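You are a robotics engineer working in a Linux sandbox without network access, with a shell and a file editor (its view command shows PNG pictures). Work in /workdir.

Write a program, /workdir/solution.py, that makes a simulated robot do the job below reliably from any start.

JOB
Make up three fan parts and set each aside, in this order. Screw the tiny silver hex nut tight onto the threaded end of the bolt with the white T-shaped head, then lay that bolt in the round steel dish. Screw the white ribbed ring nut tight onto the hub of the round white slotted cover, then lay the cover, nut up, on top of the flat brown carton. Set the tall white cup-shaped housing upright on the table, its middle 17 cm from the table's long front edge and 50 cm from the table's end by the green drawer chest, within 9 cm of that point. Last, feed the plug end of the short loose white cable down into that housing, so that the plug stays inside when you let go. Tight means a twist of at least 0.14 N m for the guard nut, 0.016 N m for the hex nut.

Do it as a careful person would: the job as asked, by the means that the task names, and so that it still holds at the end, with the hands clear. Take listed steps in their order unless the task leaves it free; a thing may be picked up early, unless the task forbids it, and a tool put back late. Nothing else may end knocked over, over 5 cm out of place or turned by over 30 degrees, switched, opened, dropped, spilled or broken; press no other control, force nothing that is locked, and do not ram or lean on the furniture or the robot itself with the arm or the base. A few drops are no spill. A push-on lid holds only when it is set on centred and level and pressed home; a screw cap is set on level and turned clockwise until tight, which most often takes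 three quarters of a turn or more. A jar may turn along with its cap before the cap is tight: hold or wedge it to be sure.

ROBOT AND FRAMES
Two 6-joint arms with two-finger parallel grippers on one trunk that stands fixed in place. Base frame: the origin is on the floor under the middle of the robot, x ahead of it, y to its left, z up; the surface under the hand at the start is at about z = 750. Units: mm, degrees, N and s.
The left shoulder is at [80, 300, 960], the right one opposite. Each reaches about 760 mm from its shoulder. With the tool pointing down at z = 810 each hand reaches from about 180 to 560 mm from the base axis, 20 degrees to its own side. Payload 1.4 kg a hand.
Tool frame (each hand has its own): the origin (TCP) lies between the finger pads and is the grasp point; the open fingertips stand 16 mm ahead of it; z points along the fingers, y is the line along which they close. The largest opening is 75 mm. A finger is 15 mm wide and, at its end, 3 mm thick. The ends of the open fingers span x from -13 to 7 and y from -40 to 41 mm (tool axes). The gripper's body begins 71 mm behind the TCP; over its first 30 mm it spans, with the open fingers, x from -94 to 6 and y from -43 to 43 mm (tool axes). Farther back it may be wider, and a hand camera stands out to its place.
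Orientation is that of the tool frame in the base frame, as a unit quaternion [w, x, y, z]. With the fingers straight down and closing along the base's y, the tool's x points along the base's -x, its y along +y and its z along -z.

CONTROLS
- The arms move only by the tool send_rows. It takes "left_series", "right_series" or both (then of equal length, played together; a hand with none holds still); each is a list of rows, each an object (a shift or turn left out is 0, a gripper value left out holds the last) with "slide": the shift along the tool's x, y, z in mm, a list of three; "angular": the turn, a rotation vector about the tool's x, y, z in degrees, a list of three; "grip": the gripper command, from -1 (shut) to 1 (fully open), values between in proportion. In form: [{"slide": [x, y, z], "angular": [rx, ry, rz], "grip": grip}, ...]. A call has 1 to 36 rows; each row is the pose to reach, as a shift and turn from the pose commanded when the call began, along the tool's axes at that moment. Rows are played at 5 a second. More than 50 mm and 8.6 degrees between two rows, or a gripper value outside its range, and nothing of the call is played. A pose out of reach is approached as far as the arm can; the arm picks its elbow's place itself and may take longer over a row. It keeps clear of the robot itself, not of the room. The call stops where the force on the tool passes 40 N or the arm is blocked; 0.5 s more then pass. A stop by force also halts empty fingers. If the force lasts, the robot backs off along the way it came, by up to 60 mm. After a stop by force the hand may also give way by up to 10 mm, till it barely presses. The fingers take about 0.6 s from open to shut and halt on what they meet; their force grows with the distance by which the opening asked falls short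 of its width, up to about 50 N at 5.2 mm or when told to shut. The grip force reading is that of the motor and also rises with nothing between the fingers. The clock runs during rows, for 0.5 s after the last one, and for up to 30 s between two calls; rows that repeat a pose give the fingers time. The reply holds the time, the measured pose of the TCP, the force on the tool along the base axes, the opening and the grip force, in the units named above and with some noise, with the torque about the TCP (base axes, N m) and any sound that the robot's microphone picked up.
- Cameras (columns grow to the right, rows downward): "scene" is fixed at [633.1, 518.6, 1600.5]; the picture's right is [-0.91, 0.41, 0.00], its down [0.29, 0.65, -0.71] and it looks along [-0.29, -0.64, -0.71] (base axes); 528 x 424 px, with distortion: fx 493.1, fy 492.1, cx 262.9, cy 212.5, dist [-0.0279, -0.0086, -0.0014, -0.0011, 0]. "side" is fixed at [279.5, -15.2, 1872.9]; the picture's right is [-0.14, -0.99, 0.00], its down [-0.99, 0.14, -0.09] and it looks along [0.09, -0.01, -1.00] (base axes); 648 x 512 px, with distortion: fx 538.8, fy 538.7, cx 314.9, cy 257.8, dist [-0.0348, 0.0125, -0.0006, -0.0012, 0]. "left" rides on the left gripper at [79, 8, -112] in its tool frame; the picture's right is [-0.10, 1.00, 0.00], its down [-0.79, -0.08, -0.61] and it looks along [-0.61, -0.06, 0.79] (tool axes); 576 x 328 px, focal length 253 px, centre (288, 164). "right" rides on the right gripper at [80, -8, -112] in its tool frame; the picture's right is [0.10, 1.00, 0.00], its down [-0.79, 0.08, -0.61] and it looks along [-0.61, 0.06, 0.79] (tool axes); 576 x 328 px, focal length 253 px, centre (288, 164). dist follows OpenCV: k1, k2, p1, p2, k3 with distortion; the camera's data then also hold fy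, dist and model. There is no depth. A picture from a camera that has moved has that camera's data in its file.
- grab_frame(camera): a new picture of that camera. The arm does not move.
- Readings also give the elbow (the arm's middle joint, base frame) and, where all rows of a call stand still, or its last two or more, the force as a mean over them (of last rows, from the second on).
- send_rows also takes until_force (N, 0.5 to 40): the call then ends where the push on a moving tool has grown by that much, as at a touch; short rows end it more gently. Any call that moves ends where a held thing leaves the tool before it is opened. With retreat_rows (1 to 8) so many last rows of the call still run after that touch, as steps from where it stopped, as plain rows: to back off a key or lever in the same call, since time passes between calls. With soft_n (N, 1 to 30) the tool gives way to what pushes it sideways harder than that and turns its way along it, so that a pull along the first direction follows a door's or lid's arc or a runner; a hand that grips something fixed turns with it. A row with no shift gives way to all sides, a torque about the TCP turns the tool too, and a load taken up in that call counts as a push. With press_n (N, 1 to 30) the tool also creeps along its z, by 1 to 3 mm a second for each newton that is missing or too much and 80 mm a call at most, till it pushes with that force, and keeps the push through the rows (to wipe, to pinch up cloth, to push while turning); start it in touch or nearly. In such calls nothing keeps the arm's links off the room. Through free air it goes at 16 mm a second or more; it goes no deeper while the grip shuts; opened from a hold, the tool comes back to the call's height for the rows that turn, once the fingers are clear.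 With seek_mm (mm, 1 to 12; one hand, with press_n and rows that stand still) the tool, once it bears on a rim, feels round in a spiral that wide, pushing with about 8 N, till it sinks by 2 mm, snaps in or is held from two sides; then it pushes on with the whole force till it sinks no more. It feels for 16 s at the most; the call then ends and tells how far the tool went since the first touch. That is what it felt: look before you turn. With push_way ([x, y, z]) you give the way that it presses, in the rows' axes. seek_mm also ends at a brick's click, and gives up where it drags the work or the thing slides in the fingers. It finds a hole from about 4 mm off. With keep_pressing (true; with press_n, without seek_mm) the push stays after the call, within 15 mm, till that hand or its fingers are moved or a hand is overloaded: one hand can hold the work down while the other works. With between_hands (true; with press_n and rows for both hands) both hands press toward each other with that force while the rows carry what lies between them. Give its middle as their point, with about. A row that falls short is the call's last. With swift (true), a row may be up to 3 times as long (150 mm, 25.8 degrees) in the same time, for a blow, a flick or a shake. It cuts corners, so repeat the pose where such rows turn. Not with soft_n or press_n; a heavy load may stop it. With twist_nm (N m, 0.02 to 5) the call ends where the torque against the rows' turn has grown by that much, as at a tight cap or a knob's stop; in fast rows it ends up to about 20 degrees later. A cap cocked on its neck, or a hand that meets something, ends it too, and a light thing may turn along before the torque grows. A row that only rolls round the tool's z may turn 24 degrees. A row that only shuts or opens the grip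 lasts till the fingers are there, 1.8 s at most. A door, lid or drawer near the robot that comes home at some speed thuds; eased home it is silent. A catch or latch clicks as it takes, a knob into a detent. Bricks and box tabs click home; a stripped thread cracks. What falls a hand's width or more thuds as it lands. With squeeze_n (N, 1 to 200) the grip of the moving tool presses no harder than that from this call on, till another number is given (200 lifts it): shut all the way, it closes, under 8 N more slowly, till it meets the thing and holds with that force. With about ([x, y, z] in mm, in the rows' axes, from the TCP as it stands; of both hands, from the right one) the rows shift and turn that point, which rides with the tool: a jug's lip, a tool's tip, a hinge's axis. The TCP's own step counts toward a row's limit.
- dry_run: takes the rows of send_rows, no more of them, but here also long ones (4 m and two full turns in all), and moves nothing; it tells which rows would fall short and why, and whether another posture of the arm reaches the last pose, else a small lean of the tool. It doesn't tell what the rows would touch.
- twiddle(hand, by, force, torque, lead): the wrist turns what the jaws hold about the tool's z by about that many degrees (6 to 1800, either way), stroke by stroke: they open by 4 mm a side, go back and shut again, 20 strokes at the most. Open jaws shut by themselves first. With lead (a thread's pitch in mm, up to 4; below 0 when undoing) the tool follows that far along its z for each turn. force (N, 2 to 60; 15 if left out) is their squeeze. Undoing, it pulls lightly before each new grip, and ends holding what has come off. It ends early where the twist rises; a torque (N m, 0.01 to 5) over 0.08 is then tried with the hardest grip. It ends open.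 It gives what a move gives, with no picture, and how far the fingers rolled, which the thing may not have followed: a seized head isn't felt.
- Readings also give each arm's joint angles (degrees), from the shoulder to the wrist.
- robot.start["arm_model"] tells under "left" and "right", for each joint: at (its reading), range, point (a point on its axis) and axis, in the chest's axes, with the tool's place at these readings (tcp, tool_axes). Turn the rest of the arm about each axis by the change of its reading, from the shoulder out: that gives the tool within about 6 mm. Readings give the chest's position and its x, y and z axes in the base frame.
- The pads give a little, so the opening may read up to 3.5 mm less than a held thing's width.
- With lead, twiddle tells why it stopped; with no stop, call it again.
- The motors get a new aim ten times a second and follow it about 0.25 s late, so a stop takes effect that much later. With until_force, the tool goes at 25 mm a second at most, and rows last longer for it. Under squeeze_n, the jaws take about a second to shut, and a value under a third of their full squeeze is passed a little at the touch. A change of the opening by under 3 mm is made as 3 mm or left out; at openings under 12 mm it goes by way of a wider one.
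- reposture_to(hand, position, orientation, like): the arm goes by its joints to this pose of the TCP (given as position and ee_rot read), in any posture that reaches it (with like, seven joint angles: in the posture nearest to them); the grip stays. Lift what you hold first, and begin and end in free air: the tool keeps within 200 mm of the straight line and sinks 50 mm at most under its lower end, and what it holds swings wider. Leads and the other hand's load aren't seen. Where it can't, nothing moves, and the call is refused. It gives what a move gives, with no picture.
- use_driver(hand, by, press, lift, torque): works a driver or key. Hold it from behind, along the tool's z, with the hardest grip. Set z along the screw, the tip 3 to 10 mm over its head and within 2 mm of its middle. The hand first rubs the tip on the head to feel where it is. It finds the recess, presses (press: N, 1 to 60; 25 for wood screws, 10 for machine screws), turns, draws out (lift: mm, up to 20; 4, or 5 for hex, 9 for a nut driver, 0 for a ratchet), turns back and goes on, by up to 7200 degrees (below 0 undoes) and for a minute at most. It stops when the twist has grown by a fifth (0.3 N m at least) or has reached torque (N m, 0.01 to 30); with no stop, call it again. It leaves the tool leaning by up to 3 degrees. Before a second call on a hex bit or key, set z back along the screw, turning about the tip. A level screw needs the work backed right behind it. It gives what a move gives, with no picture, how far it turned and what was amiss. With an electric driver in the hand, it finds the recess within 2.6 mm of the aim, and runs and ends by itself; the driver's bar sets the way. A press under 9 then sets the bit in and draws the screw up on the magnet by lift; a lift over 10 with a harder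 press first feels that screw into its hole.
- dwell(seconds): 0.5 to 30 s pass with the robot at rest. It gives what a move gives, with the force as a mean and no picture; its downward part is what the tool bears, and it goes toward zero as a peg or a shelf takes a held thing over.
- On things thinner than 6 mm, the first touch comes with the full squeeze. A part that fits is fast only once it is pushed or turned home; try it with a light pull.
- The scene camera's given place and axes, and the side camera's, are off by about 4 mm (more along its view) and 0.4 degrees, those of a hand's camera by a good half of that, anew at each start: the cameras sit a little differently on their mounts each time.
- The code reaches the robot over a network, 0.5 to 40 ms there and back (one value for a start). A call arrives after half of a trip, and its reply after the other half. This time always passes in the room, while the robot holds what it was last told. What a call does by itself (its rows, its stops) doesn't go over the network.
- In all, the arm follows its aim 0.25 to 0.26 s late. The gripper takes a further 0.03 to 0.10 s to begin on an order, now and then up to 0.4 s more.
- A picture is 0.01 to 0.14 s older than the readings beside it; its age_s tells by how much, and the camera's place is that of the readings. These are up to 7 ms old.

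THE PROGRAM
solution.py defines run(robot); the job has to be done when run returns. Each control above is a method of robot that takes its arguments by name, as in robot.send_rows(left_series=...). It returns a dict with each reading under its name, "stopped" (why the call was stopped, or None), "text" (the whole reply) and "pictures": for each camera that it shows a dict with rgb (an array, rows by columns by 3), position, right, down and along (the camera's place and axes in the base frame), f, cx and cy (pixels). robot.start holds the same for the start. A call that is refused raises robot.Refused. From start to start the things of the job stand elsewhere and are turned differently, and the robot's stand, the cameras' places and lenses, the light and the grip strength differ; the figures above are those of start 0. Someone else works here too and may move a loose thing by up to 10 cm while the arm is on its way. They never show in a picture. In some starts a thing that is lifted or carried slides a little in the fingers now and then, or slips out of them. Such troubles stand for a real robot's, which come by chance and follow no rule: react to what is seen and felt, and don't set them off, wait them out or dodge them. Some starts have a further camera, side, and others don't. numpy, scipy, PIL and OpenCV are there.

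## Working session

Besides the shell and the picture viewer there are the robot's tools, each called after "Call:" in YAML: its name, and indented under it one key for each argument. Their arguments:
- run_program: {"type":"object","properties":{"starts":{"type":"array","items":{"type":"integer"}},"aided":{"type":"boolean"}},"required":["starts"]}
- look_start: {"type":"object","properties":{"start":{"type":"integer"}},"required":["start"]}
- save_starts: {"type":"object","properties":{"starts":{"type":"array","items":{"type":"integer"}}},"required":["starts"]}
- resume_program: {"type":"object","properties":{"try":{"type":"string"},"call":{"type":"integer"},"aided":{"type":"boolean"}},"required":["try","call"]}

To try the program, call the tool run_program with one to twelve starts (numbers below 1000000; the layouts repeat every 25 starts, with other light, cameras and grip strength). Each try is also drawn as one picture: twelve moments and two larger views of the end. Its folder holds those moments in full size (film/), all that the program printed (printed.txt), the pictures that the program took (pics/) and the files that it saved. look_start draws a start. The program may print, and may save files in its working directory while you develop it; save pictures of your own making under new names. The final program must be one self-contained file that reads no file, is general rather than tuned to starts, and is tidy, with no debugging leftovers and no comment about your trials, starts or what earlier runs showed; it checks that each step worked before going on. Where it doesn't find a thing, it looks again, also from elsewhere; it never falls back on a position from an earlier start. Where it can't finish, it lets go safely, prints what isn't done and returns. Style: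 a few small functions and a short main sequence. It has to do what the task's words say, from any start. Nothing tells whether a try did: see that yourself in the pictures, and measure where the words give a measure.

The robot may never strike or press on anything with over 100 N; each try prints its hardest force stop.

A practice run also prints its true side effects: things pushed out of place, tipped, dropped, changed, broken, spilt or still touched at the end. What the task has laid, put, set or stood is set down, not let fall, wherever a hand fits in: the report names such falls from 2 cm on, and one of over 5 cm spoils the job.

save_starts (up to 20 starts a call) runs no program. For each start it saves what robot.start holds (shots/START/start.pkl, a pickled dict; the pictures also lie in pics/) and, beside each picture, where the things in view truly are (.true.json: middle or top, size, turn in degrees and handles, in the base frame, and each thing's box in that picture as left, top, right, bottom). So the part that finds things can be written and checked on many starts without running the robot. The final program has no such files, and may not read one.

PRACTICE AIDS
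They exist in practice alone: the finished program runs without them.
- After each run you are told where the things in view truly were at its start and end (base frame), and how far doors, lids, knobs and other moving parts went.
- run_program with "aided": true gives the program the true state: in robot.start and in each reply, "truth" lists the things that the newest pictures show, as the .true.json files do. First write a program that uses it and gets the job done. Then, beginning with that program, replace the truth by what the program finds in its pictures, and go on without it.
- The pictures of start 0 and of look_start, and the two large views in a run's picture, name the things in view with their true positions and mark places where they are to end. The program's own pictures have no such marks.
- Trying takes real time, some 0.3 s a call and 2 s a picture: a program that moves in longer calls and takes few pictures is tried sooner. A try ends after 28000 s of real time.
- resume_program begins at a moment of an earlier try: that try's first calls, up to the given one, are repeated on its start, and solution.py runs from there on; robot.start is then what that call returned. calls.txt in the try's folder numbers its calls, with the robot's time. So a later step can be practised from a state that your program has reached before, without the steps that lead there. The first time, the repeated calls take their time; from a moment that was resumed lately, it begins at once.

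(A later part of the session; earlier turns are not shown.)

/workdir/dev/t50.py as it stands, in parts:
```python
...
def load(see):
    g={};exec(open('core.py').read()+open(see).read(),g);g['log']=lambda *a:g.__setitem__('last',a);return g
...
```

```bash
cd /workdir/runs; for s in 152 154; do echo == $s; grep -v located 034_start$s/out.txt | cut -c1-260 | head -40; done
```

```text
== 152
[74 141s] edges 237.0 445.0
[74 141s] carton [387.11 188.65 800.  ] 0.0 0.94
[74 141s] housing [ 592.56 -218.55  898.  ] 211.5 0.64
[74 141s] cover [ 345.6  -170.47  762.  ] 0 0.88
[74 141s] dish [614.37  -0.4  768.  ] 0 0.89
[74 141s] ring nut [434.33 -49.38 763.5 ] 0.0 0.88
[74 141s] bolt [354.38  56.93 761.  ] 267.0 0.91
[74 141s] hex nut [355.42 -68.58 754.7 ] 1.5 0.98
[76 174s] bolt [355.99  56.76 761.  ] 270.0 0.88
[80 184s] landed [-0.93  1.12 -0.31]
[81 186s] holding bolt 32.0
[85 198s] hex nut [355.21 -68.68 754.7 ] 44.5 0.92
[90 210s] landed [-0.74 -1.65 -2.98]
[91 212s] holding hex nut 9.6
[95 219s] station [ 307. -120.  870.] 80
[105 244s] shank [ 2.14 -0.17 -2.08] 26.716508983378432 [-0.44 -1.21 -0.14] [array([2.93, 2.8 ]), array([0.12, 2.97]), array([-0.4 , -1.18]), array([ 1.47, -1.11])]
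[105 244s] hex nut's face [353.29 -66.3  755.  ] 0 0.43
[106 247s] nut [ 5.67  0.   15.31] [ 4.65 -0.   10.56] [ 2.06 -0.44 -6.18]
[107 250s] pressed [ 1.35 -0.21 -0.4 ] ([324.0, -138.0, 895.0], -88.0, 17) ([320.0, -131.0, 873.0], 30.0, 19)
[108 252s] TROUBLE fit_hex_nut Trouble('stopped in row 8 (right hand): the held thing left the tool; the commanded pose is now the measured one') 
[117 278s] set down bolt [-4.07  1.32 -4.31  0.63  0.52 -0.14] [-1.2  1.1  6.2]
[123 293s] bolt [358.61  55.49 761.  ] 318.5 0.92
[127 303s] landed [-1.07  0.91 -0.2 ]
[128 304s] holding bolt 31.7
[132 316s] hex nut [ 445.89 -247.01  754.7 ] 8.5 0.47
[134 320s] hex nut [ 445.9  -247.54  754.7 ] 8.5 0.52
[136 323s] hex nut [ 445.89 -247.68  754.7 ] 8.5 0.52
[138 328s] hex nut [ 445.89 -247.68  754.7 ] 8.5 0.52
[157 372s] hex nut [772.85 128.15 754.7 ] 21.0 0.73
[157 372s] TROUBLE fit_hex_nut Unreachable('no arm can move the hex nut there') 
[163 388s] set down bolt [-3.13  0.44  0.28  0.53  0.63 -0.07] [-1.1  1.   2.5]
[169 403s] bolt [363.99  53.37 761.  ] 321.5 0.91
[173 413s] landed [-1.06  0.61 -0.49]
[174 414s] holding bolt 31.7
[175 417s] TROUBLE fit_hex_nut Unreachable('no arm can move the hex nut there') 
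[182 437s] set down bolt [-3.2   0.76  0.32  0.43  0.57  0.04] [0.4 2.2 3.2]
[188 452s] bolt [368.75  51.93 761.  ] 321.5 0.93
[192 462s] landed [-1.44  1.68 -0.34]
[193 464s] holding bolt 31.7
[194 466s] TROUBLE fit_hex_nut Unreachable('no arm can move the hex nut there') 
== 154
[74 140s] edges 187.0 445.0
[74 140s] carton [340.55 188.45 800.  ] 0.0 0.91
[74 140s] housing [ 542.89 -216.49  898.  ] 204.5 0.69
[74 140s] cover [ 346.35 -210.3   762.  ] 0 0.88
[74 140s] dish [563.83   0.85 768.  ] 0 0.91
[74 140s] ring nut [384.14 -49.09 763.5 ] 0.0 0.86
[74 140s] bolt [304.92  56.72 761.  ] 267.0 0.92
[74 140s] hex nut [305.7  -68.23 754.7 ] 0.0 0.98
[76 174s] bolt [305.3   57.04 761.  ] 271.5 0.84
[80 184s] landed [-0.14  1.78  0.16]
[81 186s] holding bolt 31.7
[85 198s] hex nut [305.31 -68.38 754.7 ] -7.5 0.91
[89 207s] landed [-1.11 -1.31 -3.08]
[90 208s] holding hex nut 9.6
[100 215s] station [ 257. -120.  870.] 80
[110 240s] shank [ 1.58 -1.3  -0.85] 28.032983840491614 [ 0.86 -1.48 -0.39] [array([1.89, 1.81]), array([0.5 , 1.74]), array([-0.11, -0.33]), array([ 0.77, -0.81])]
[110 240s] hex nut's face [303.46 -65.92 755.  ] 0 0.51
[111 243s] nut [ 5.22  0.   15.08] [ 4.38 -0.   10.33] [ 1.29 -0.24 -6.11]
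[112 246s] pressed [ 0.21 -0.47 -0.16] ([272.0, -140.0, 896.0], -83.0, 15) ([267.0, -134.0, 873.0], 25.0, 17)
[114 249s] TROUBLE fit_hex_nut Trouble('stopped in row 2 (right hand): the held thing left the tool; the commanded pose is now the measured one') 
[123 275s] set down bolt [-2.53  1.64 -1.62  0.61  0.71 -0.25] [-0.8  1.1  5.3]
[129 290s] bolt [307.12  52.38 761.  ] 315.5 0.85
[133 300s] landed [-0.56  0.26  0.38]
[134 302s] holding bolt 31.9
[141 313s] hex nut [361.62 -56.65 754.7 ] -1.5 0.55
[144 317s] hex nut [377.31 -30.06 754.7 ] 17.0 0.42
[146 320s] hex nut [377.31 -30.06 754.7 ] 17.0 0.42
[149 325s] hex nut [377.31 -30.06 754.7 ] 17.0 0.42
[168 368s] hex nut [722.23 128.9  754.7 ] 27.5 0.77
[168 368s] TROUBLE fit_hex_nut Unreachable('no arm can move the hex nut there') 
[174 384s] set down bolt [-2.2   0.51  0.22  0.34  0.23 -0.09] [-0.4 -0.1  3.8]
[180 399s] bolt [311.93  50.04 761.  ] 315.5 0.85
[184 409s] landed [-0.41  0.74 -0.41]
[185 411s] holding bolt 32.4
[186 413s] TROUBLE fit_hex_nut Unreachable('no arm can move the hex nut there') 
[193 434s] set down bolt [-3.87  1.58  0.54  0.68  0.46 -0.11] [-1.5  3.4  3.7]
[199 450s] bolt [318.1   46.39 761.  ] 317.0 0.87
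[203 460s] landed [-1.27  1.31 -0.08]
[204 462s] holding bolt 31.9
[205 464s] TROUBLE fit_hex_nut Unreachable('no arm can move the hex nut there') 
```

```bash
cd /workdir/runs; grep -v located 034_start163/out.txt | cut -c1-220 | sed -n 10,50p; cat ../dev/calls2.py
```

```text
[76 172s] bolt [352.21  58.94 761.  ] 271.5 0.88
[80 182s] landed [-0.59  0.48  0.14]
[81 183s] holding bolt 31.9
[85 195s] hex nut [353.03 -67.31 754.7 ] 28.5 0.89
[90 207s] landed [ 0.47  0.   -3.27]
[91 209s] holding hex nut 10.8
[95 216s] station [ 303. -120.  870.] 80
[96 222s] REHEARSED DROP bolt [ 306.32 -120.17  874.53]
[99 228s]    dropped at [ 304.24 -117.55  870.37] 0.0
[99 228s] TROUBLE fit_hex_nut Trouble('rehearsed: the held thing left the tool') 
[107 248s] set down hex nut [-2.48 -1.68 -0.02 -0.37  0.36  0.09] [ 1.8 -0.9  3.8]
[116 265s] bolt [419.16 -61.59 761.  ] 0.0 0.49
[119 270s] bolt [410.52 -51.49 761.  ] 48.5 0.51
[122 274s] bolt [410.52 -51.48 761.  ] 48.5 0.51
[124 280s] bolt [410.37 -47.95 761.  ] 41.5 0.53
[144 328s] bolt [ 647.24 -489.55  761.  ] 30.0 0.68
[163 373s] bolt [736.14 394.89 761.  ] 26.0 0.59
[163 373s] TROUBLE fit_hex_nut Trouble('the bolt is not to be found') 
[188 430s] bolt [ 647.11 -489.02  761.  ] 28.5 0.67
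[207 477s] bolt [ 467.79 -412.63  761.  ] 48.5 0.59
[207 477s] TROUBLE fit_hex_nut Trouble('the bolt is not to be found') 
[232 536s] bolt [ 646.88 -489.17  761.  ] 28.5 0.67
[251 586s] bolt [733.1  397.24 761.  ] 101.5 0.59
[251 586s] TROUBLE fit_hex_nut Trouble('the bolt is not to be found') 
[276 647s] bolt [ 647.66 -489.59  761.  ] 30.0 0.68
[295 698s] bolt [735.7  396.47 761.  ] 24.5 0.6
[295 698s] TROUBLE fit_hex_nut Trouble('the bolt is not to be found') 
[320 762s] bolt [ 647.9  -489.28  761.  ] 30.0 0.69
[339 816s] bolt [ 471.5  -412.06  761.  ] 47.0 0.6
[339 816s] TROUBLE fit_hex_nut Trouble('the bolt is not to be found') 
from off import *
import numpy as np
np.set_printoptions(precision=1,suppress=True,linewidth=220)
run,a,b=sys.argv[1],int(sys.argv[2]),int(sys.argv[3]);names=sys.argv[4:]
st,calls=pickle.load(open(f'/workdir/runs/{run}/rec.pkl','rb'))
for i,(n,k,d) in enumerate(calls[a-1:b],a):
    T={t['name']:t for t in d.get('truth',[])}
    tt=[(T[x].get('centre'),T[x].get('yaw'),T[x].get('tilt')) for x in names if x in T]
    if n=='send_rows':
        h='left' if 'left_series' in k else 'right'
        print(i,h[0],len(k[h+'_series']),round(d['time']),'L',np.array(d['left_position']),d['left_grip_width'],'R',np.array(d['right_position']),d['right_grip_width'],np.array(d[h+'_ft_force']),d['stopped'] or '',*tt)
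    else:print(i,n,k,*tt)
```

```bash
cd /workdir/dev; python3 calls2.py 034_start152 104 112 "hex nut" "wing bolt"; python3 calls2.py 034_start154 110 117 "hex nut" "wing bolt"; cd ../runs; grep -h -A3 "s\] nut \[" 034_start15[3567]/out.txt 034_start164/out.txt 031_*/out.txt| cut -c1-200; cat ../dev/t44.py
```

```text
104 r 13 244 L [ 324.2 -119.7  854.2] 31.7 R [ 329.5 -138.9  943.4] 9.6 [-1.9 -0.4 -1.2]  ([323.0, -145.0, 932.0], -87.0, 17) ([320.0, -133.0, 876.0], 30.0, 17)
105 grab_frame {'camera': 'right'} ([323.0, -145.0, 932.0], -87.0, 17) ([320.0, -133.0, 876.0], 30.0, 17)
106 r 15 247 L [ 324.4 -119.8  854.4] 31.7 R [ 330.1 -131.8  915.5] 9.6 [ 0.3 -0.1  0.4]  ([324.0, -139.0, 904.0], -88.0, 17) ([320.0, -133.0, 877.0], 30.0, 17)
107 r 9 250 L [ 324.  -118.1  850.9] 31.7 R [ 329.7 -128.4  906.3] 9.6 [ 2.5 -1.1  1.7]  ([324.0, -138.0, 895.0], -88.0, 17) ([320.0, -131.0, 873.0], 30.0, 19)
108 r 11 252 L [ 321.4 -118.   847.9] 31.7 R [ 329.8 -117.9  903.5] 0.0 [ 0.4 -0.1  0.2] stopped in row 8 (right hand): the held thing left the tool; the commanded pose is now the measured one ([322.0, -140.0, 891.0], -88.0, 22) ([317.0, -133.0, 869.0], 30.0, 22)
109 r 5 254 L [ 320.8 -117.8  847. ] 31.7 R [ 331.9 -117.9  903.7] 22.1 [2.1 0.5 0.7]  ([321.0, -140.0, 890.0], -86.0, 22) ([317.0, -132.0, 868.0], 30.0, 22)
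110 r 7 256 L [ 320.8 -117.8  847. ] 31.7 R [ 335.  -133.6  946.7] 22.1 [ 0.1  0.6 -2. ]  ([321.0, -140.0, 890.0], -86.0, 22) ([317.0, -132.0, 868.0], 30.0, 22)
111 r 21 260 L [ 320.9 -117.8  847.1] 31.7 R [ 230.  -434.5  969.9] 22.1 [ 3.5 -1.7  1.6]  ([321.0, -140.0, 890.0], -86.0, 22) ([317.0, -132.0, 868.0], 30.0, 22)
112 reposture_to {'hand': 'right', 'position': [228.94813845174008, -435.1748540783369, 969.4716301758748], 'orientation': [np.float64(0.0212344735131418), np.float64(0.2242671166744748), np.float64(0.9739239841897162), np.float64(-0.0269338176493194)], 'like': [-35.096509668470546, -5.579716474068342, 0.0, 111.77622853516922, 70.64121017788294, 91.66954303549369, -9.718579113807872]} ([321.0, -140.0, 890.0], -86.0, 22) ([317.0, -132.0, 868.0], 30.0, 22)
110 grab_frame {'camera': 'right'} ([270.0, -148.0, 932.0], -82.0, 17) ([267.0, -136.0, 877.0], 25.0, 16)
111 r 15 243 L [ 258.  -125.6  875. ] 31.7 R [ 275.5 -143.3  918.6] 9.6 [2.  0.5 0.7]  ([271.0, -142.0, 905.0], -82.0, 15) ([267.0, -136.0, 877.0], 25.0, 16)
112 r 9 246 L [ 257.3 -124.1  871.4] 31.7 R [ 275.2 -140.1  909. ] 9.6 [-0.6 -1.1  2.5]  ([272.0, -140.0, 896.0], -83.0, 15) ([267.0, -134.0, 873.0], 25.0, 17)
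113 r 11 248 L [ 258.3 -122.2  867.9] 31.7 R [ 270.3 -135.   907. ] 9.6 [2.  2.2 2.2]  ([272.0, -139.0, 891.0], -48.0, 17) ([269.0, -132.0, 869.0], 26.0, 18)
114 r 23 249 L [ 258.1 -123.4  869.9] 31.7 R [ 266.1 -136.7  905.3] 0.0 [-0.4 -0.2 -1.2] stopped in row 2 (right hand): the held thing left the tool; the commanded pose is now the measured one ([96.0, -152.0, 627.0], -97.0, 119) ([269.0, -134.0, 871.0], 25.0, 20)
115 r 5 251 L [ 257.1 -123.   868.6] 31.7 R [ 266.6 -135.4  905.4] 22.1 [-0.2 -0.7 -0.4]  ([267.0, -135.0, 870.0], 25.0, 21)
116 r 7 253 L [ 257.1 -123.1  868.5] 31.7 R [ 270.8 -149.   950.3] 22.1 [-0.7  2.  -1.9]  ([267.0, -135.0, 870.0], 25.0, 21)
117 r 23 258 L [ 257.1 -123.   868.5] 31.7 R [ 231.1 -424.   966.4] 22.1 [0.8 0.2 0.4]  ([267.0, -135.0, 870.0], 25.0, 21)
[137 326s] nut [ 3.14  0.   14.54] [3.47 0.   9.81] [ 2.25 -0.49 -6.51]
[138 328s] pressed [ 1.62 -0.12 -0.47] ([370.0, -137.0, 892.0], -150.0, 25) ([364.0, -128.0, 871.0], 35.0, 28)
[140 336s] turned [-0.77  1.85 -0.47] ([369.0, -136.0, 889.0], 48.0, 27) ([363.0, -127.0, 869.0], 35.0, 28)
[141 338s] pulled [-0.26  1.38 -1.91] ([372.0, -141.0, 903.0], 48.0, 26) ([366.0, -133.0, 883.0], 35.0, 25)
--
[105 245s] nut [ 4.01  0.   14.63] [ 3.67 -0.    9.89] [ 1.58 -0.64 -6.56]
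[106 247s] pressed [ 1.71 -0.71  0.6 ] ([322.0, -138.0, 898.0], -88.0, 16) ([318.0, -132.0, 875.0], 30.0, 18)
[108 255s] turned [1.37 3.07 1.  ] ([321.0, -137.0, 892.0], 113.0, 17) ([317.0, -130.0, 871.0], 30.0, 19)
[109 258s] pulled [ 1.66  3.07 -0.12] ([322.0, -140.0, 906.0], 112.0, 17) ([319.0, -134.0, 884.0], 30.0, 16)
--
[121 285s] nut [ 5.23  0.   14.81] [ 4.48 -0.   10.06] [ 1.01 -0.57 -6.51]
[122 287s] pressed [ 1.12 -0.08 -0.28] ([386.0, -166.0, 895.0], -98.0, 18) ([381.0, -160.0, 873.0], 35.0, 19)
[124 295s] turned [-0.19  3.09 -0.1 ] ([385.0, -165.0, 892.0], 103.0, 18) ([380.0, -159.0, 871.0], 35.0, 20)
[125 298s] pulled [ 0.4   2.69 -1.35] ([385.0, -169.0, 905.0], 103.0, 18) ([381.0, -163.0, 883.0], 34.0, 17)
--
[115 242s] nut [ 5.13  0.   14.35] [4.62 0.   9.58] [ 1.7   0.36 -7.03]
[116 244s] pressed [-0.05 -0.42 -0.05] ([274.0, -140.0, 898.0], -81.0, 16) ([269.0, -133.0, 875.0], 25.0, 17)
[118 252s] turned [2.1  2.88 1.09] ([271.0, -139.0, 892.0], 119.0, 17) ([269.0, -132.0, 871.0], 25.0, 18)
[119 254s] pulled [2.73 2.83 0.36] ([273.0, -143.0, 907.0], 118.0, 17) ([271.0, -137.0, 886.0], 25.0, 15)
--
[108 256s] nut [ 3.17  0.   14.48] [2.52 0.   9.76] [ 2.39 -0.17 -5.58]
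[109 259s] pressed [ 1.52  0.34 -0.67] ([323.0, -139.0, 897.0], -89.0, 16) ([320.0, -133.0, 875.0], 32.0, 17)
[111 267s] turned [-0.26  1.56 -0.57] ([322.0, -137.0, 891.0], 112.0, 17) ([318.0, -131.0, 870.0], 32.0, 18)
[112 270s] pulled [ 0.69  1.84 -1.12] ([322.0, -141.0, 905.0], 112.0, 16) ([319.0, -136.0, 883.0], 31.0, 15)
--
[121 248s] nut [ 3.81  0.   14.94] [ 3.19 -0.   10.21] [ 1.41 -0.13 -5.67]
[122 250s] pressed [-1.85  0.15 -1.25] ([270.0, -134.0, 916.0], -81.0, 16) ([265.0, -129.0, 892.0], 22.0, 18)
[124 258s] turned [ 0.97  4.16 -0.04] ([268.0, -133.0, 910.0], 163.0, 17) ([265.0, -127.0, 889.0], 23.0, 17)
[125 260s] pulled [ 1.68  3.73 -1.37] ([269.0, -137.0, 926.0], -179.0, 15) ([267.0, -132.0, 903.0], 23.0, 14)
--
[107 246s] nut [ 5.31  0.   14.93] [ 4.43 -0.   10.17] [-0.69  0.04 -6.77]
[108 248s] pressed [-1.38 -0.45 -2.38] ([321.0, -137.0, 894.0], -88.0, 15) ([315.0, -133.0, 871.0], 30.0, 18)
[110 256s] turned [ 1.81  2.48 -1.  ] ([319.0, -136.0, 890.0], 174.0, 15) ([315.0, -131.0, 868.0], 30.0, 17)
[111 259s] pulled [ 2.08  2.28 -2.17] ([321.0, -139.0, 903.0], 174.0, 15) ([318.0, -135.0, 881.0], 30.0, 14)
--
[112 243s] nut [ 3.06  0.   15.57] [ 3.08 -0.   10.84] [ 0.09  0.01 -6.37]
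[113 246s] pressed [-1.82 -1.25 -0.69] ([272.0, -139.0, 896.0], -83.0, 16) ([267.0, -132.0, 873.0], 25.0, 17)
[115 254s] turned [1.76 1.02 0.58] ([270.0, -136.0, 892.0], 178.0, 16) ([267.0, -130.0, 870.0], 26.0, 17)
[116 256s] pulled [ 2.35  0.91 -0.11] ([271.0, -140.0, 906.0], 178.0, 16) ([269.0, -135.0, 884.0], 26.0, 14)
--
[106 244s] nut [ 5.21  0.   15.16] [ 3.91  0.   10.42] [ 0.    0.03 -6.98]
[107 247s] pressed [-0.99  0.25 -0.21] ([325.0, -138.0, 899.0], -88.0, 16) ([318.0, -134.0, 876.0], 30.0, 17)
[109 255s] turned [-1.93  0.81 -1.15] ([323.0, -137.0, 894.0], 174.0, 16) ([317.0, -132.0, 871.0], 30.0, 18)
[110 257s] pulled [ 0.71  0.69 -0.72] ([323.0, -141.0, 908.0], 174.0, 17) ([320.0, -136.0, 886.0], 30.0, 15)
--
[108 250s] nut [ 4.82  0.   15.21] [ 3.97 -0.   10.46] [ 0.08 -0.43 -6.22]
[109 252s] pressed [-0.78 -0.96 -1.02] ([325.0, -139.0, 895.0], -90.0, 17) ([319.0, -133.0, 872.0], 32.0, 17)
[111 260s] turned [ 0.98  0.81 -0.38] ([322.0, -136.0, 890.0], 173.0, 18) ([319.0, -130.0, 868.0], 32.0, 17)
[112 263s] pulled [ 1.16  0.48 -1.23] ([324.0, -139.0, 904.0], 173.0, 16) ([321.0, -134.0, 882.0], 32.0, 14)
--
[107 246s] nut [ 4.72  0.   14.85] [ 3.82  0.   10.1 ] [-0.21 -0.53 -6.46]
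[108 248s] pressed [ 0.19 -0.08 -1.19] ([326.0, -136.0, 895.0], -89.0, 15) ([320.0, -130.0, 872.0], 31.0, 17)
[110 256s] turned [ 0.98  0.4  -0.27] ([323.0, -134.0, 890.0], 173.0, 16) ([320.0, -128.0, 868.0], 32.0, 17)
[111 259s] pulled [ 2.16  0.36 -1.35] ([324.0, -137.0, 903.0], 173.0, 16) ([321.0, -132.0, 881.0], 31.0, 14)
--
[104 244s] nut [ 3.12  0.   14.86] [ 3.24 -0.   10.13] [ 0.71  0.03 -6.43]
[105 246s] pressed [-0.67 -0.34 -1.84] ([371.0, -134.0, 897.0], -92.0, 18) ([365.0, -127.0, 875.0], 34.0, 19)
[107 254s] turned [ 1.33  1.59 -1.25] ([369.0, -132.0, 893.0], 171.0, 19) ([365.0, -126.0, 871.0], 35.0, 19)
[108 256s] pulled [ 2.01  1.38 -2.02] ([371.0, -135.0, 906.0], 171.0, 18) ([367.0, -130.0, 884.0], 35.0, 16)
--
[106 250s] nut [ 5.95  0.   14.27] [3.85 0.   9.53] [ 0.19 -0.11 -6.33]
[107 253s] pressed [ 0.01 -0.8  -1.72] ([370.0, -133.0, 893.0], -92.0, 17) ([363.0, -128.0, 871.0], 35.0, 18)
[109 261s] turned [-1.51  0.79 -2.09] ([369.0, -133.0, 889.0], 171.0, 17) ([362.0, -127.0, 867.0], 35.0, 19)
[110 263s] pulled [ 0.74  0.86 -2.39] ([369.0, -136.0, 902.0], 171.0, 18) ([365.0, -130.0, 880.0], 35.0, 17)
import re,glob,ast,numpy as np
np.set_printoptions(precision=1,suppress=True,linewidth=220)
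for f in sorted(glob.glob('../runs/03[0-9]_*/out.txt')):
    L=open(f).read().splitlines()
    for i,l in enumerate(L):
        if '] pressed' in l:
            out=[]
            for m in L[i:i+2]:
                t=[ast.literal_eval(x) for x in re.findall(r'\(\[[^)]*\)',m)]
                if len(t)<2: out.append(None);continue
                d=np.subtract(t[0][0],t[1][0]);y,k=np.radians([t[1][1]-90,t[1][2]])
                u=np.array([np.sin(k)*np.cos(y),np.sin(k)*np.sin(y),np.cos(k)]);x=np.array([1,0,0])-u[0]*u;x/=np.linalg.norm(x)
                out.append(np.array([d@x,d@np.cross(u,x),d@u,t[1][2]]))
            print(f[8:20],*out,'MISS' if any('not catch' in x for x in L[i:i+5]) else '    ',L[i-2][-5:],L[i-1].split('nut')[1][:50],re.search(r'\[[^]]*\]',L[i-3].split('shank')[1]).group(0))
```

```bash
cd /workdir/dev; python3 pics.py 034_start152:99-105 crop=230,100,350,220 zoom=2.5 cols=4; cp ../v/a.png ../v/b.png; python3 pics.py 034_start154:104-110 crop=230,100,350,220 zoom=2.5 cols=4; python3 -c "
import cv2,numpy as np
cv2.imwrite('/workdir/v/a.png',np.vstack([cv2.imread('/workdir/v/b.png'),cv2.imread('/workdir/v/a.png')]))"; cat pics.py
```

```text
"pics.py run:call[,call..] ... [crop=x0,y0,x1,y1] [zoom=2] [cols=3] [g=0.7]  -> v/a.png ; negative numbers count pictures from the end; a-b ranges"
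from off import *
import cv2,numpy as np
o=dict(a.split('=') for a in sys.argv[1:] if '=' in a);ims=[];lab=[]
for a in sys.argv[1:]:
    if '=' in a: continue
    run,sel=a.split(':');start,calls=pickle.load(open(f'/workdir/runs/{run}/rec.pkl','rb'))
    P=[(i+1,k['camera'],d['pictures'][k['camera']]['rgb']) for i,(n,k,d) in enumerate(calls) if n=='grab_frame']
    if 'cam' in o:P=[p for p in P if p[1] in o['cam']]
    S=[]
    for t in sel.split(','):
        if t[0]=='-':S+=P[int(t):]
        elif '-' in t:lo,hi=map(int,t.split('-'));S+=[p for p in P if lo<=p[0]<=hi]
        else:S+=[p for p in P if p[0]==int(t)]
    for i,c,im in S:
        im=np.asarray(im,np.uint8)[:,:,::-1]
        if 'crop' in o:x0,y0,x1,y1=map(int,o['crop'].split(','));im=im[y0:y1,x0:x1]
        z=float(o.get('zoom',1));im=cv2.resize(im,None,fx=z,fy=z,interpolation=cv2.INTER_CUBIC if z>1 else cv2.INTER_AREA)
        ims.append(np.uint8(255*(im/255)**float(o.get('g',1))));lab.append(f'{run[9:]}:{i}{c[0]}')
cv2.imwrite('/workdir/v/a.png',mont(ims,min(len(ims),int(o.get('cols',3))),lab))
```

View /workdir/v/a.png

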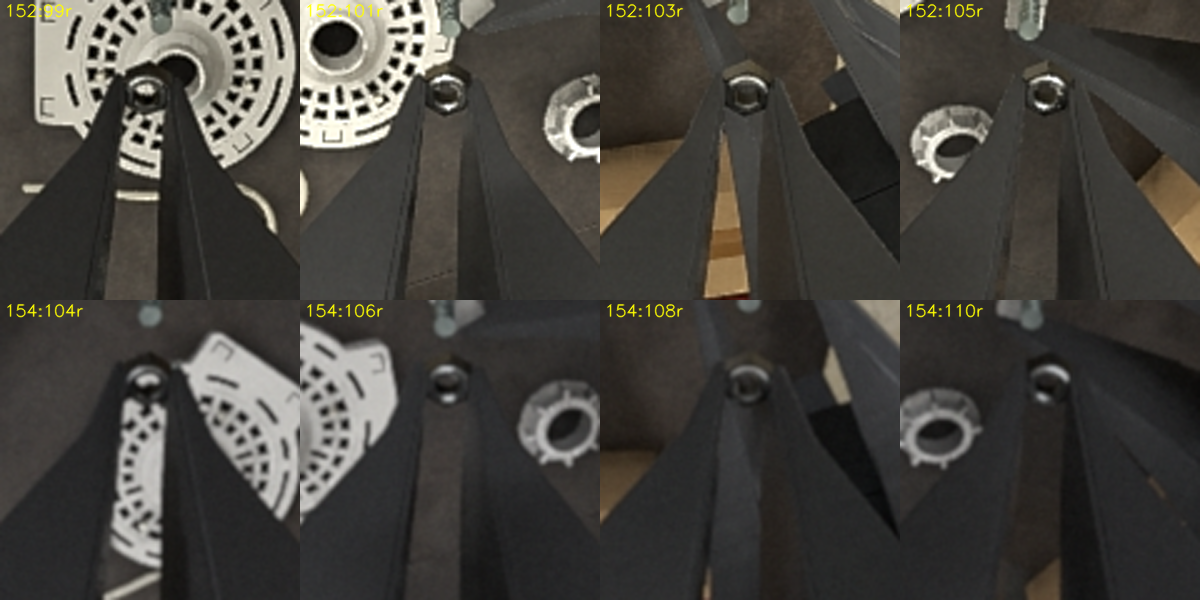

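```bash
cd /workdir/dev; diff job_v4.py job_v5.py | cut -c1-220; diff move_v4.py move_v5.py | cut -c1-200; python3 t44.py
```

```text
5a6
> HEX_ROLL = -20                                 # farther back than this, the two grippers' bodies would touch
68c69
<     axis = left.tool @ shank
---
>     axis = left.tool @ shank @ pose([1.5, 0, 0])  # the hand gives way outward as it presses
90c91
<     """Give the nut half a turn. A tight nut stays behind, and its corners prise the fingers apart: returns if it did."""
---
>     """Turn the nut on by one stroke. A tight nut stays behind, and its corners prise the fingers apart: returns if it did."""
93c94
<     axis, height = left.tool @ shank, -1 - min(bench.hex_turned / 360, 6)
---
>     axis, height = left.tool @ shank, -2 - min(bench.hex_turned / 360, 5)
96,99c97,99
<     roll_to(right, axis, NUT_PADS, 20, roll, FIRST_ROLL)
<     right.settle(on_axis(axis, NUT_PADS, 12, FIRST_ROLL), 2, 2)
<     if bench.hex_turned % 720 == 0: View(right)  #DEV
<     lowered = right.line(on_axis(axis, NUT_PADS, height, FIRST_ROLL), 5)
---
>     roll_to(right, axis, NUT_PADS, 20, roll, HEX_ROLL)
>     right.settle(on_axis(axis, NUT_PADS, 12, HEX_ROLL), 2, 2)
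>     lowered = right.line(on_axis(axis, NUT_PADS, height, HEX_ROLL), 5)
102c102
<     log('regrip', bench.hex_turned, right.opening, apply(inverse(left.tool @ shank) @ right.tool, NUT_PADS), tr('hex nut'), tr('wing bolt'))  #DEV
---
>     log('regrip', bench.hex_turned, right.opening, apply(inverse(left.tool @ shank) @ right.tool, NUT_PADS), right.moment, tr('hex nut'), tr('wing bolt'))  #DEV
105,106c105,106
<     step, narrowest = 180 if bench.hex_turned < 1600 else 15, right.opening
<     for roll in range(FIRST_ROLL, LAST_ROLL, step):
---
>     step, narrowest = LAST_ROLL - HEX_ROLL if bench.hex_turned < 1650 else 15, right.opening
>     for roll in range(HEX_ROLL, LAST_ROLL, step):
109,110c109,110
<         if step < 180: log('    ', bench.hex_turned, right.opening, round(right.moment @ axis[:3, 2], 2), tr('hex nut'))  #DEV
<         if step < 180 and right.opening > narrowest + 0.5:
---
>         if step == 15: log('    ', bench.hex_turned, right.opening, round(right.moment @ axis[:3, 2], 2), tr('hex nut'))  #DEV
>         if step == 15 and right.opening > narrowest + 0.5 > 8:
124c124
<     for _ in range(20):
---
>     for _ in range(26):
479c479,482
<     for arm in sorted((bench.right, bench.left), key=lambda arm: arm.load is not None):
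---
>     for arm in (bench.right, bench.left):
>         if not arm.load or arm.load.kind in (BOLT, HEX_NUT):
>             park(arm)
>     for arm in (bench.right, bench.left):
151c151
< HOVER = 60
---
> HOVER, SKIM = 60, 22  # heights at which things are carried; the top-heavy housing only skims the table
238c238
<     arm.glide(shifted(grasp, HOVER * UP), 12)
---
>     arm.glide(shifted(grasp, (SKIM if kind is HOUSING else HOVER) * UP), 12)
265c265,269
<     arm.travel(shifted(release, HOVER * UP))
---
>     low = waypoints(arm.aimed, shifted(release, SKIM * UP), 14)
>     if arm.load.kind is HOUSING and all(first_clear(arm, [frame], whole=True, margin=0.5) is not None for frame in low[::2]):
>         arm.play(arm.trace(low))
>     else:
>         arm.travel(shifted(release, HOVER * UP))
030_start103 [ 2.2  0.5 23.7 26. ] [-0.2 -0.3 22.1 25. ]       0.17  [ 0.95  0.   13.35] [2.01 0.   8.65] [ 0.25 -0.14 [ 1.46 -3.59  0.84]
030_start106 [-0.9 -1.4 23.2 17. ] [-0.6 -0.8 23.  16. ]       0.17  [ 3.31  0.   13.95] [ 3.42 -0.    9.25] [ 0.64  0 [-0.35  1.64  2.13]
030_start107 [ 0.   0.4 24.  17. ] [-0.   0.5 23.  18. ]       0.46  [ 3.68  0.   15.32] [ 3.58 -0.   10.63] [ 0.01 -0 [ 1.31 -0.75 -0.87]
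030_start118 [ 2.3 -0.9 24.7 17. ] [-0.2  0.4 22.8 16. ]       0.43  [ 5.93  0.   15.25] [ 5.04  0.   10.57] [-0.22 -0 [ 0.31 -1.94  1.17]
030_start119 [-0.  -0.1 23.2 18. ] [-0.  -0.  22.2 19. ]       0.53  [ 5.07  0.   14.96] [ 4.78 -0.   10.26] [ 0.34 -0 [ 1.79 -0.71 -0.07]
030_start121 [-0.2 -0.2 23.1 18. ] [-0.3 -1.1 22.5 19. ]      0 0.5  [ 5.27  0.   14.92] [ 4.09 -0.   10.24] [ 1.64 -0 [ 1.05  0.42 -3.41]
030_start136 [ 2.5  2.  23.9 17. ] [-0.1 -0.9 23.  15. ]       0.59  [ 7.67  0.   14.9 ] [ 3.93  0.   10.26] [ 0.06 -0 [ 0.21 -0.81  2.59]
030_start142 [ 2.9  2.7 23.8 18. ] [ 0.1  1.  22.7 17. ]       0.52  [ 5.61  0.   15.25] [ 4.06 -0.   10.56] [ 0.54 -0 [ 0.53  0.02 -1.21]
031_start125 [ 2.1  2.1 24.8 18. ] [ 0.5 -0.1 22.  17. ]       0.52  [ 3.81  0.   14.94] [ 3.19 -0.   10.21] [ 1.41 -0 [ 0.31 -1.24 -1.81]
031_start127 [ 2.3  2.4 23.9 18. ] [ 0.7  0.8 22.9 17. ]       0.53  [ 5.31  0.   14.93] [ 4.43 -0.   10.17] [-0.69  0 [ 1.04 -1.02 -2.29]
031_start129 [ 2.  -0.6 24.5 17. ] [ 0.1  0.  23.  17. ]       0.42  [ 3.06  0.   15.57] [ 3.08 -0.   10.84] [ 0.09  0 [ 0.63 -1.2  -1.  ]
031_start130 [ 3.5  2.  24.  17. ] [ 2.3  1.4 24.1 18. ]       0.51  [ 5.21  0.   15.16] [ 3.91  0.   10.42] [ 0.    0 [ 1.51 -2.12 -0.2 ]
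031_start134 [ 2.2 -0.  24.4 17. ] [-0.6 -0.3 23.  17. ]       0.48  [ 4.82  0.   15.21] [ 3.97 -0.   10.46] [ 0.08 -0 [ 2.71 -0.68 -2.43]
031_start135 [ 2.4  0.  24.4 17. ] [-0.6 -0.3 23.  17. ]      0 0.5  [ 4.72  0.   14.85] [ 3.82  0.   10.1 ] [-0.21 -0 [ 4.29 -1.91 -2.69]
031_start137 [ 1.7 -0.7 23.8 19. ] [-0.3  0.2 23.1 19. ]       0.37  [ 3.12  0.   14.86] [ 3.24 -0.   10.13] [ 0.71  0 [ 3.52  0.47 -0.58]
031_start146 [ 2.9  0.8 23.4 18. ] [ 2.6  0.2 23.7 19. ]       0.49  [ 5.95  0.   14.27] [3.85 0.   9.53] [ 0.19 -0.11 [ 2.71  0.16 -1.97]
032_start126 [ 2.   0.4 24.2 17. ] [-0.7 -0.3 22.9 16. ]      0 0.3  [ 2.13  0.   14.73] [ 2.38  0.   10.02] [ 0.95  0 [ 0.48 -2.27 -1.64]
032_start128 [ 6.7  2.1 23.9 25. ] [ 4.1 -4.5 24.4 27. ] MISS  0.16  [ 3.62  0.   14.73] [ 2.36 -0.   10.02] [ 0.79 -0 [ 0.37 -3.01 -0.15]
032_start131 [ 0.   0.3 23.9 16. ] [-0.8  0.  22.7 16. ]      0 0.4  [ 4.48  0.   13.88] [ 3.6  -0.    9.14] [ 0.22 -0 [ 2.76 -1.03 -3.06]
032_start133 [ 2.3  0.5 24.2 16. ] [ 0.3  0.3 22.  17. ]       0.37  [ 2.13  0.   14.83] [ 1.98  0.   10.12] [ 0.23 -0 [ 0.74 -0.82  1.99]
032_start139 [ 2.4  1.  24.2 17. ] [-0.5 -0.1 22.  18. ]       0.34  [ 3.86  0.   15.  ] [ 3.59  0.   10.26] [ 0.12  0 [ 2.07 -1.42 -1.15]
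032_start140 [ 3.   0.3 24.6 18. ] [ 0.3 -0.3 22.2 18. ]       0.44  [ 3.71  0.   15.15] [ 4.16  0.   10.4 ] [ 0.15 -0 [ 1.99  0.01 -0.82]
032_start148 [ 2.4  0.7 23.2 17. ] [ 0.8  0.1 21.9 16. ]       0.37  [ 2.24  0.   15.44] [ 2.49 -0.   10.71] [-0.3  -0 [ 1.2  -0.25  0.55]
033_start148 [ 2.4  0.7 23.2 17. ] [ 0.8  0.1 21.9 16. ]       0.37  [ 2.24  0.   15.44] [ 2.49 -0.   10.71] [-0.3  -0 [ 1.2  -0.25  0.55]
034_start152 [ 0.2 -0.4 23.4 19. ] None       0.43  [ 5.67  0.   15.31] [ 4.65 -0.   10.56] [ 2.06 -0 [ 2.14 -0.17 -2.08]
034_start153 [-0.4  0.1 23.6 28. ] [-0.1 -0.3 22.7 28. ]       0.26  [ 3.14  0.   14.54] [3.47 0.   9.81] [ 2.25 -0.49 [ 2.74 -3.86  3.02]
034_start154 [ 2.   0.4 24.2 17. ] None       0.51  [ 5.22  0.   15.08] [ 4.38 -0.   10.33] [ 1.29 -0 [ 1.58 -1.3  -0.85]
034_start155 [ 0.3  0.5 24.1 18. ] [ 0.3 -0.7 22.5 19. ]       0.45  [ 4.01  0.   14.63] [ 3.67 -0.    9.89] [ 1.58 -0 [ 0.77 -0.23  0.01]
034_start156 [ 0.7  0.2 23.3 19. ] [ 0.6  0.3 22.4 20. ]       0.47  [ 5.23  0.   14.81] [ 4.48 -0.   10.06] [ 1.01 -0 [ 0.54 -0.94  0.34]
034_start157 [ 2.  -0.6 24.5 17. ] [-0.9 -0.8 22.2 18. ]       0.48  [ 5.13  0.   14.35] [4.62 0.   9.58] [ 1.7   0.36 [ 2.33 -3.42 -0.85]
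034_start164 [-0.6 -0.3 23.  17. ] [ 0.4 -0.2 22.2 18. ]       0.24  [ 3.17  0.   14.48] [2.52 0.   9.76] [ 2.39 -0.17 [ 1.66 -1.39 -0.6 ]
```

```bash
cd /workdir/dev; for r in 034_start155:105:108 034_start157:115:118 034_start164:108:111 031_start127:107:110 031_start129:112:115; do IFS=: read a b c <<< $r; echo $a; python3 calls2.py $a $b $c "hex nut" "wing bolt"; done; python3 - <<'EOF'
import pickle
st,calls=pickle.load(open('/workdir/runs/034_start155/rec.pkl','rb'))
for n in (106,107,108): print(calls[n-1][2]['text'][:900]);print()
print([t for t in calls[106][2]['truth'] if t['name']=='hex nut'])
EOF
```

```text
034_start155
105 r 15 245 L [ 304.3 -124.5  884.7] 31.7 R [ 325.  -142.   919.4] 9.7 [-0.9  0.4  0.1]  ([322.0, -140.0, 906.0], -88.0, 16) ([318.0, -133.0, 878.0], 30.0, 16)
106 r 9 247 L [ 304.5 -123.2  882.2] 31.7 R [ 324.3 -139.2  909.9] 9.7 [ 1.1 -0.4  3. ]  ([322.0, -138.0, 898.0], -88.0, 16) ([318.0, -132.0, 875.0], 30.0, 18)
107 r 11 250 L [ 305.  -121.2  878.7] 31.7 R [ 324.2 -138.5  904.6] 10.3 [2.6 0.3 0.2]  ([323.0, -136.0, 894.0], -78.0, 18) ([319.0, -130.0, 872.0], 31.0, 19)
108 r 23 255 L [ 303.6 -121.6  878.1] 31.7 R [ 322.2 -138.4  906. ] 9.7 [4.9 2.  2.3]  ([321.0, -137.0, 892.0], 113.0, 17) ([317.0, -130.0, 871.0], 30.0, 19)
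034_start157
115 r 15 242 L [ 248.7 -128.3  891.1] 31.9 R [ 274.2 -140.2  922.1] 9.9 [-0.3 -0.4 -0.4]  ([272.0, -142.0, 907.0], -81.0, 16) ([270.0, -134.0, 878.0], 25.0, 16)
116 r 9 244 L [ 248.5 -127.3  888.4] 31.9 R [ 275.3 -136.9  912.5] 9.9 [-0.9 -0.9  2.7]  ([274.0, -140.0, 898.0], -81.0, 16) ([269.0, -133.0, 875.0], 25.0, 17)
117 r 11 247 L [ 249.  -125.8  885. ] 31.9 R [ 271.8 -134.9  907.6] 9.9 [6.6 2.9 0.8]  ([273.0, -138.0, 893.0], -64.0, 18) ([271.0, -132.0, 871.0], 26.0, 18)
118 r 23 252 L [ 247.9 -126.3  884.6] 31.9 R [ 273.5 -139.8  909.2] 9.9 [5.4 0.8 1.1]  ([271.0, -139.0, 892.0], 119.0, 17) ([269.0, -132.0, 871.0], 25.0, 18)
034_start164
108 r 14 256 L [ 316.  -122.3  862.7] 31.6 R [ 325.7 -142.2  916.6] 9.7 [-1.  -0.9 -1.1]  ([323.0, -141.0, 905.0], -89.0, 16) ([319.0, -134.0, 879.0], 32.0, 16)
109 r 9 259 L [ 315.8 -121.   859.6] 31.8 R [ 325.7 -139.2  908.6] 9.7 [ 1.6 -0.8  2.8]  ([323.0, -139.0, 897.0], -89.0, 16) ([320.0, -133.0, 875.0], 32.0, 17)
110 r 11 262 L [ 315.3 -119.3  855.7] 31.8 R [ 325.9 -138.3  905.4] 9.8 [1.8 0.  0. ]  ([323.0, -137.0, 893.0], -71.0, 17) ([320.0, -131.0, 871.0], 32.0, 18)
111 r 23 267 L [ 314.  -119.1  854.6] 31.6 R [ 323.3 -138.9  902.1] 9.7 [7.9 2.1 1.9]  ([322.0, -137.0, 891.0], 112.0, 17) ([318.0, -131.0, 870.0], 32.0, 18)
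031_start127
107 r 14 246 L [ 320.7 -121.3  856.6] 31.8 R [ 326.5 -130.3  916. ] 9.8 [1.7 0.6 0.5]  ([321.0, -138.0, 904.0], -88.0, 15) ([316.0, -134.0, 877.0], 30.0, 16)
108 r 9 248 L [ 319.3 -119.1  851.1] 31.8 R [ 326.  -127.6  905.7] 9.8 [1.6 0.1 1.9]  ([321.0, -137.0, 894.0], -88.0, 15) ([315.0, -133.0, 871.0], 30.0, 18)
109 r 11 251 L [ 319.5 -117.6  848.7] 31.8 R [ 320.8 -120.8  907.5] 9.8 [2.8 1.7 1.5]  ([319.0, -137.0, 890.0], -7.0, 16) ([315.0, -131.0, 868.0], 30.0, 18)
110 r 23 256 L [ 319.6 -117.4  848.7] 31.8 R [ 318.4 -135.   901.9] 9.8 [5.6 1.1 1.7]  ([319.0, -136.0, 890.0], 174.0, 15) ([315.0, -131.0, 868.0], 30.0, 17)
031_start129
112 r 14 243 L [ 257.8 -124.6  879.6] 31.8 R [ 273.8 -143.   919.5] 9.8 [1.2 0.4 0. ]  ([271.0, -141.0, 906.0], -83.0, 16) ([267.0, -133.0, 878.0], 25.0, 16)
113 r 9 246 L [ 256.9 -123.1  875.1] 31.8 R [ 274.7 -140.1  909. ] 9.8 [ 1.3 -1.3  1.9]  ([272.0, -139.0, 896.0], -83.0, 16) ([267.0, -132.0, 873.0], 25.0, 17)
114 r 11 248 L [ 257.5 -121.4  872. ] 31.8 R [ 271.6 -137.9  905.7] 9.8 [-0.4  0.3 -0.1]  ([270.0, -136.0, 892.0], -4.0, 16) ([268.0, -130.0, 870.0], 26.0, 17)
115 r 23 254 L [ 257.3 -121.5  872.3] 31.8 R [ 272.3 -140.8  903.6] 9.8 [4.8 0.9 1.3]  ([270.0, -136.0, 892.0], 178.0, 16) ([267.0, -130.0, 870.0], 26.0, 17)
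time: 247.2
left_position: [304.5, -123.2, 882.2]
left_ee_rot: [0.58, 0.409, 0.632, -0.311]
left_ft_force: [-0.3, 0.2, 1.1]
left_mean force: [0.52, 0.13, 0.53]
left_moment: [-0.05, -0.08, -0.01]
left_grip_width: 31.7
left_grip_force: 49.9
left_joint angles: [60.1, 30.3, 0.0, 139.3, -71.8, 89.0, -4.9]
left_elbow: [136.1, 166.9, 1188.1]
right_position: [324.3, -139.2, 909.9]
right_ee_rot: [-0.03, -0.282, 0.948, 0.143]
right_ft_force: [1.1, -0.4, 3.0]
right_mean force: [1.08, -1.23, 2.91]
right_moment: [0.04, 0.17, 0.0]
right_grip_width: 9.7
right_grip_force: 50.1
right_joint angles: [23.7, 20.3, 0.0, 98.0, 63.0, 73.3, -9.6]
right_elbow: [162.0, -255.1, 1207.8]
right joints allow a turn about the tool's z of: [130.0, -110.0]
chest position: [0.2, -0.1, 960.1]
chest axes: [[1.0, 0.0, 0.0], [0.0, 1.0, 0.0], [0.0, 0.0, 1.0]]

time: 250.0
left_position: [305.0, -121.2, 878.7]
left_ee_rot: [0.577, 0.409, 0.638, -0.305]
left_ft_force: [-1.2, -0.5, 1.0]
left_moment: [0.12, -0.09, 0.29]
left_grip_width: 31.7
left_grip_force: 50.2
left_joint angles: [60.1, 30.3, 0.0, 139.4, -71.1, 89.6, -4.9]
left_elbow: [136.1, 166.9, 1188.1]
right_position: [324.2, -138.5, 904.6]
right_ee_rot: [-0.065, 0.813, -0.564, -0.13]
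right_ft_force: [2.6, 0.3, 0.2]
right_moment: [-0.1, 0.16, -0.44]
right_grip_width: 10.3
right_grip_force: 49.1
right_joint angles: [30.3, 11.3, 0.0, 108.2, 60.0, 73.3, -80.2]
right_elbow: [122.1, -264.1, 1219.1]
right joints allow a turn about the tool's z of: [210.0, -30.0]
chest position: [0.2, -0.1, 960.1]
chest axes: [[1.0, 0.0, 0.0], [0.0, 1.0, 0.0], [0.0, 0.0, 1.0]]

time: 255.1
left_position: [303.6, -121.6, 878.1]
left_ee_rot: [0.575, 0.412, 0.637, -0.307]
left_ft_force: [0.5, 0.1, 0.3]
left_moment: [0.02, -0.04, 0.0]
left_grip_width: 31.7
left_grip_force: 50.3
left_joint angles: [60.1, 30.3, 0.0, 139.4, -71.1, 89.1, -5.0]
left_elbow: [136.1, 166.9, 1188.1]
right_position: [322.2, -138.4, 906.0]
right_ee_rot: [-0.141, 0.541, 0.827, 0.065]
right_ft_force: [4.9, 2.0, 2.3]
right_moment: [0.02, 0.08, 0.08]
right_grip_width: 9.7
right_grip_force: 50.0
right_joint angles: [14.6, 14.9, 0.0, 109.9, 60.8, 73.0, 80.1]
right_elbow: [145.1, -277.9, 1215.1]
right joints allow a turn about the tool's z of: [30.0, -210.0]
chest position: [0.2, -0.1, 960.1]
chest axes: [[1.0, 0.0, 0.0], [0.0, 1.0, 0.0], [0.0, 0.0, 1.0]]

[{'name': 'hex nut', 'centre': [323.0, -136.0, 894.0], 'size': [12.0, 11.0, 5.0], 'yaw': -78.0, 'tilt': 18, 'foot_top_z': [889.0, 898.0]}]
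```

```bash
cd /workdir/runs; echo hex scores; grep -h "s\] hex nut \[" 03[0-4]_*/out.txt | awk '{print $NF}' | sort -n | uniq -c | tr '\n' ' '; echo; grep -H "s\] hex nut \[" 03[0-4]_*/out.txt | awk '$NF>0.6 && $NF<0.88' | cut -c1-120; echo; grep -v located 034_start156/out.txt | grep -B12 -A14 "TROUBLE lay_cover" | cut -c1-200; for r in 034_start15[3567] 034_start164; do grep -B1 -m1 "\] done" $r/out.txt | cut -c1-160; done
```

```text
hex scores
      3 0.42       1 0.47       3 0.52       1 0.55       1 0.73       1 0.77       2 0.84       1 0.88       3 0.89       4 0.9       9 0.91       7 0.92       8 0.93       2 0.94       3 0.95       4 0.96       7 0.97       8 0.98      11 0.99 
030_start107/out.txt:[88 178s] hex nut [ 296.22 -122.73  754.7 ] 1.5 0.84
030_start142/out.txt:[85 179s] hex nut [313.74 -23.99 754.7 ] 21.0 0.84
034_start152/out.txt:[157 372s] hex nut [772.85 128.15 754.7 ] 21.0 0.73
034_start154/out.txt:[168 368s] hex nut [722.23 128.9  754.7 ] 27.5 0.77

[438 997s]     510 0.13 -28.0 [ 5.4 -0.7 10.5] ([480.0, -268.0, 779.0], 6.0, 0) ([485.0, -270.0, 765.0], -15.0, 0)
[439 998s]     540 0.23 -28.0 [ 3.2 -2.  11.8] ([480.0, -268.0, 778.0], -23.0, 0) ([485.0, -270.0, 765.0], -15.0, 0)
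[444 1008s] cover [ 474.59 -263.91  762.  ] 0 0.76
[446 1013s] regrip 540 43.5 0.07 [-1.22  0.54 -1.99] ([479.0, -268.0, 778.0], -24.0, 0) ([484.0, -269.0, 765.0], -15.0, 0)
[454 1022s]     570 0.26 -44.5 [-1.5 -1.5 18.1] ([474.0, -276.0, 778.0], -51.0, 0) ([479.0, -278.0, 765.0], -28.0, 0)
[455 1024s]     600 0.29 -44.5 [-3.  -1.5 18.1] ([465.0, -274.0, 778.0], -81.0, 0) ([468.0, -278.0, 765.0], -57.0, 0)
[456 1025s]     630 0.27 -44.5 [-9.6 -2.  15. ] ([462.0, -268.0, 778.0], -111.0, 0) ([462.0, -273.0, 765.0], -86.0, 0)
[457 1027s]     660 0.28 -44.5 [ 2.4 -0.4 16.5] ([468.0, -262.0, 778.0], -141.0, 0) ([466.0, -267.0, 765.0], -116.0, 0)
[464 1040s] carton [483.55 140.23 800.  ] 0.0 0.91
[467 1049s] cover [ 469.3  -259.65  762.  ] 0 0.81
[472 1061s] landed [-0.7  -0.71 -2.13]
[473 1063s] holding cover 43.5
[475 1067s] TROUBLE lay_cover_on_carton Trouble('stopped in row 6 (right hand): the held thing left the tool; the commanded pose is now the measured one') 
[486 1086s] carton [482.37 140.46 800.  ] 0.0 0.91
[489 1096s] cover [ 512.51 -215.22  762.  ] 0 0.81
[491 1100s] cover [ 510.35 -216.18  762.  ] 0 0.82
[496 1112s] landed [ 0.23  0.5  -0.82]
[497 1114s] holding cover 44.8
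[501 1124s] set down cover [-1.04  0.26  0.97 -0.18 -0.03  0.03] [3.1 2.8 2.9]
[506 1131s] cover [461.05 135.35 812.  ] 0 0.83
[508 1137s] housing [ 695.66 -269.2   898.  ] 203.0 0.67
[510 1141s] housing [ 695.06 -269.33  898.  ] 204.5 0.52
[515 1154s] landed [-0.01  0.61 -2.46]
[516 1156s] holding housing 4.4
[520 1166s] set down housing [-0.57  0.14 -0.7  -0.4   0.55 -0.09] [-0.4  0.   3.4]
[525 1174s] housing [ 501.73 -104.94  898.  ] 215.5 0.6
[527 1178s] housing [ 501.55 -105.2   898.  ] 214.5 0.6
[302 741s]      2070 11.4 -0.26 ([368.0, -137.0, 894.0], -150.0, 25)
[304 745s] done ([368.0, -137.0, 893.0], -148.0, 25) ([364.0, -131.0, 878.0], 33.0, 25)
[262 632s]      2070 11.2 -0.17 ([319.0, -136.0, 893.0], -91.0, 16)
[264 635s] done ([319.0, -136.0, 893.0], -89.0, 16) ([316.0, -132.0, 876.0], 29.0, 16)
[324 775s]      2070 11.2 -0.23 ([385.0, -166.0, 895.0], -99.0, 12)
[326 779s] done ([384.0, -166.0, 895.0], -97.0, 12) ([383.0, -163.0, 878.0], 35.0, 12)
[272 636s]      2010 11.0 -0.26 ([269.0, -140.0, 892.0], -59.0, 17)
[274 640s] done ([269.0, -139.0, 892.0], -56.0, 17) ([267.0, -135.0, 875.0], 24.0, 17)
[268 660s]      2070 11.2 -0.21 ([320.0, -139.0, 895.0], -91.0, 16)
[270 663s] done ([320.0, -139.0, 895.0], -88.0, 15) ([317.0, -135.0, 878.0], 30.0, 15)
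```

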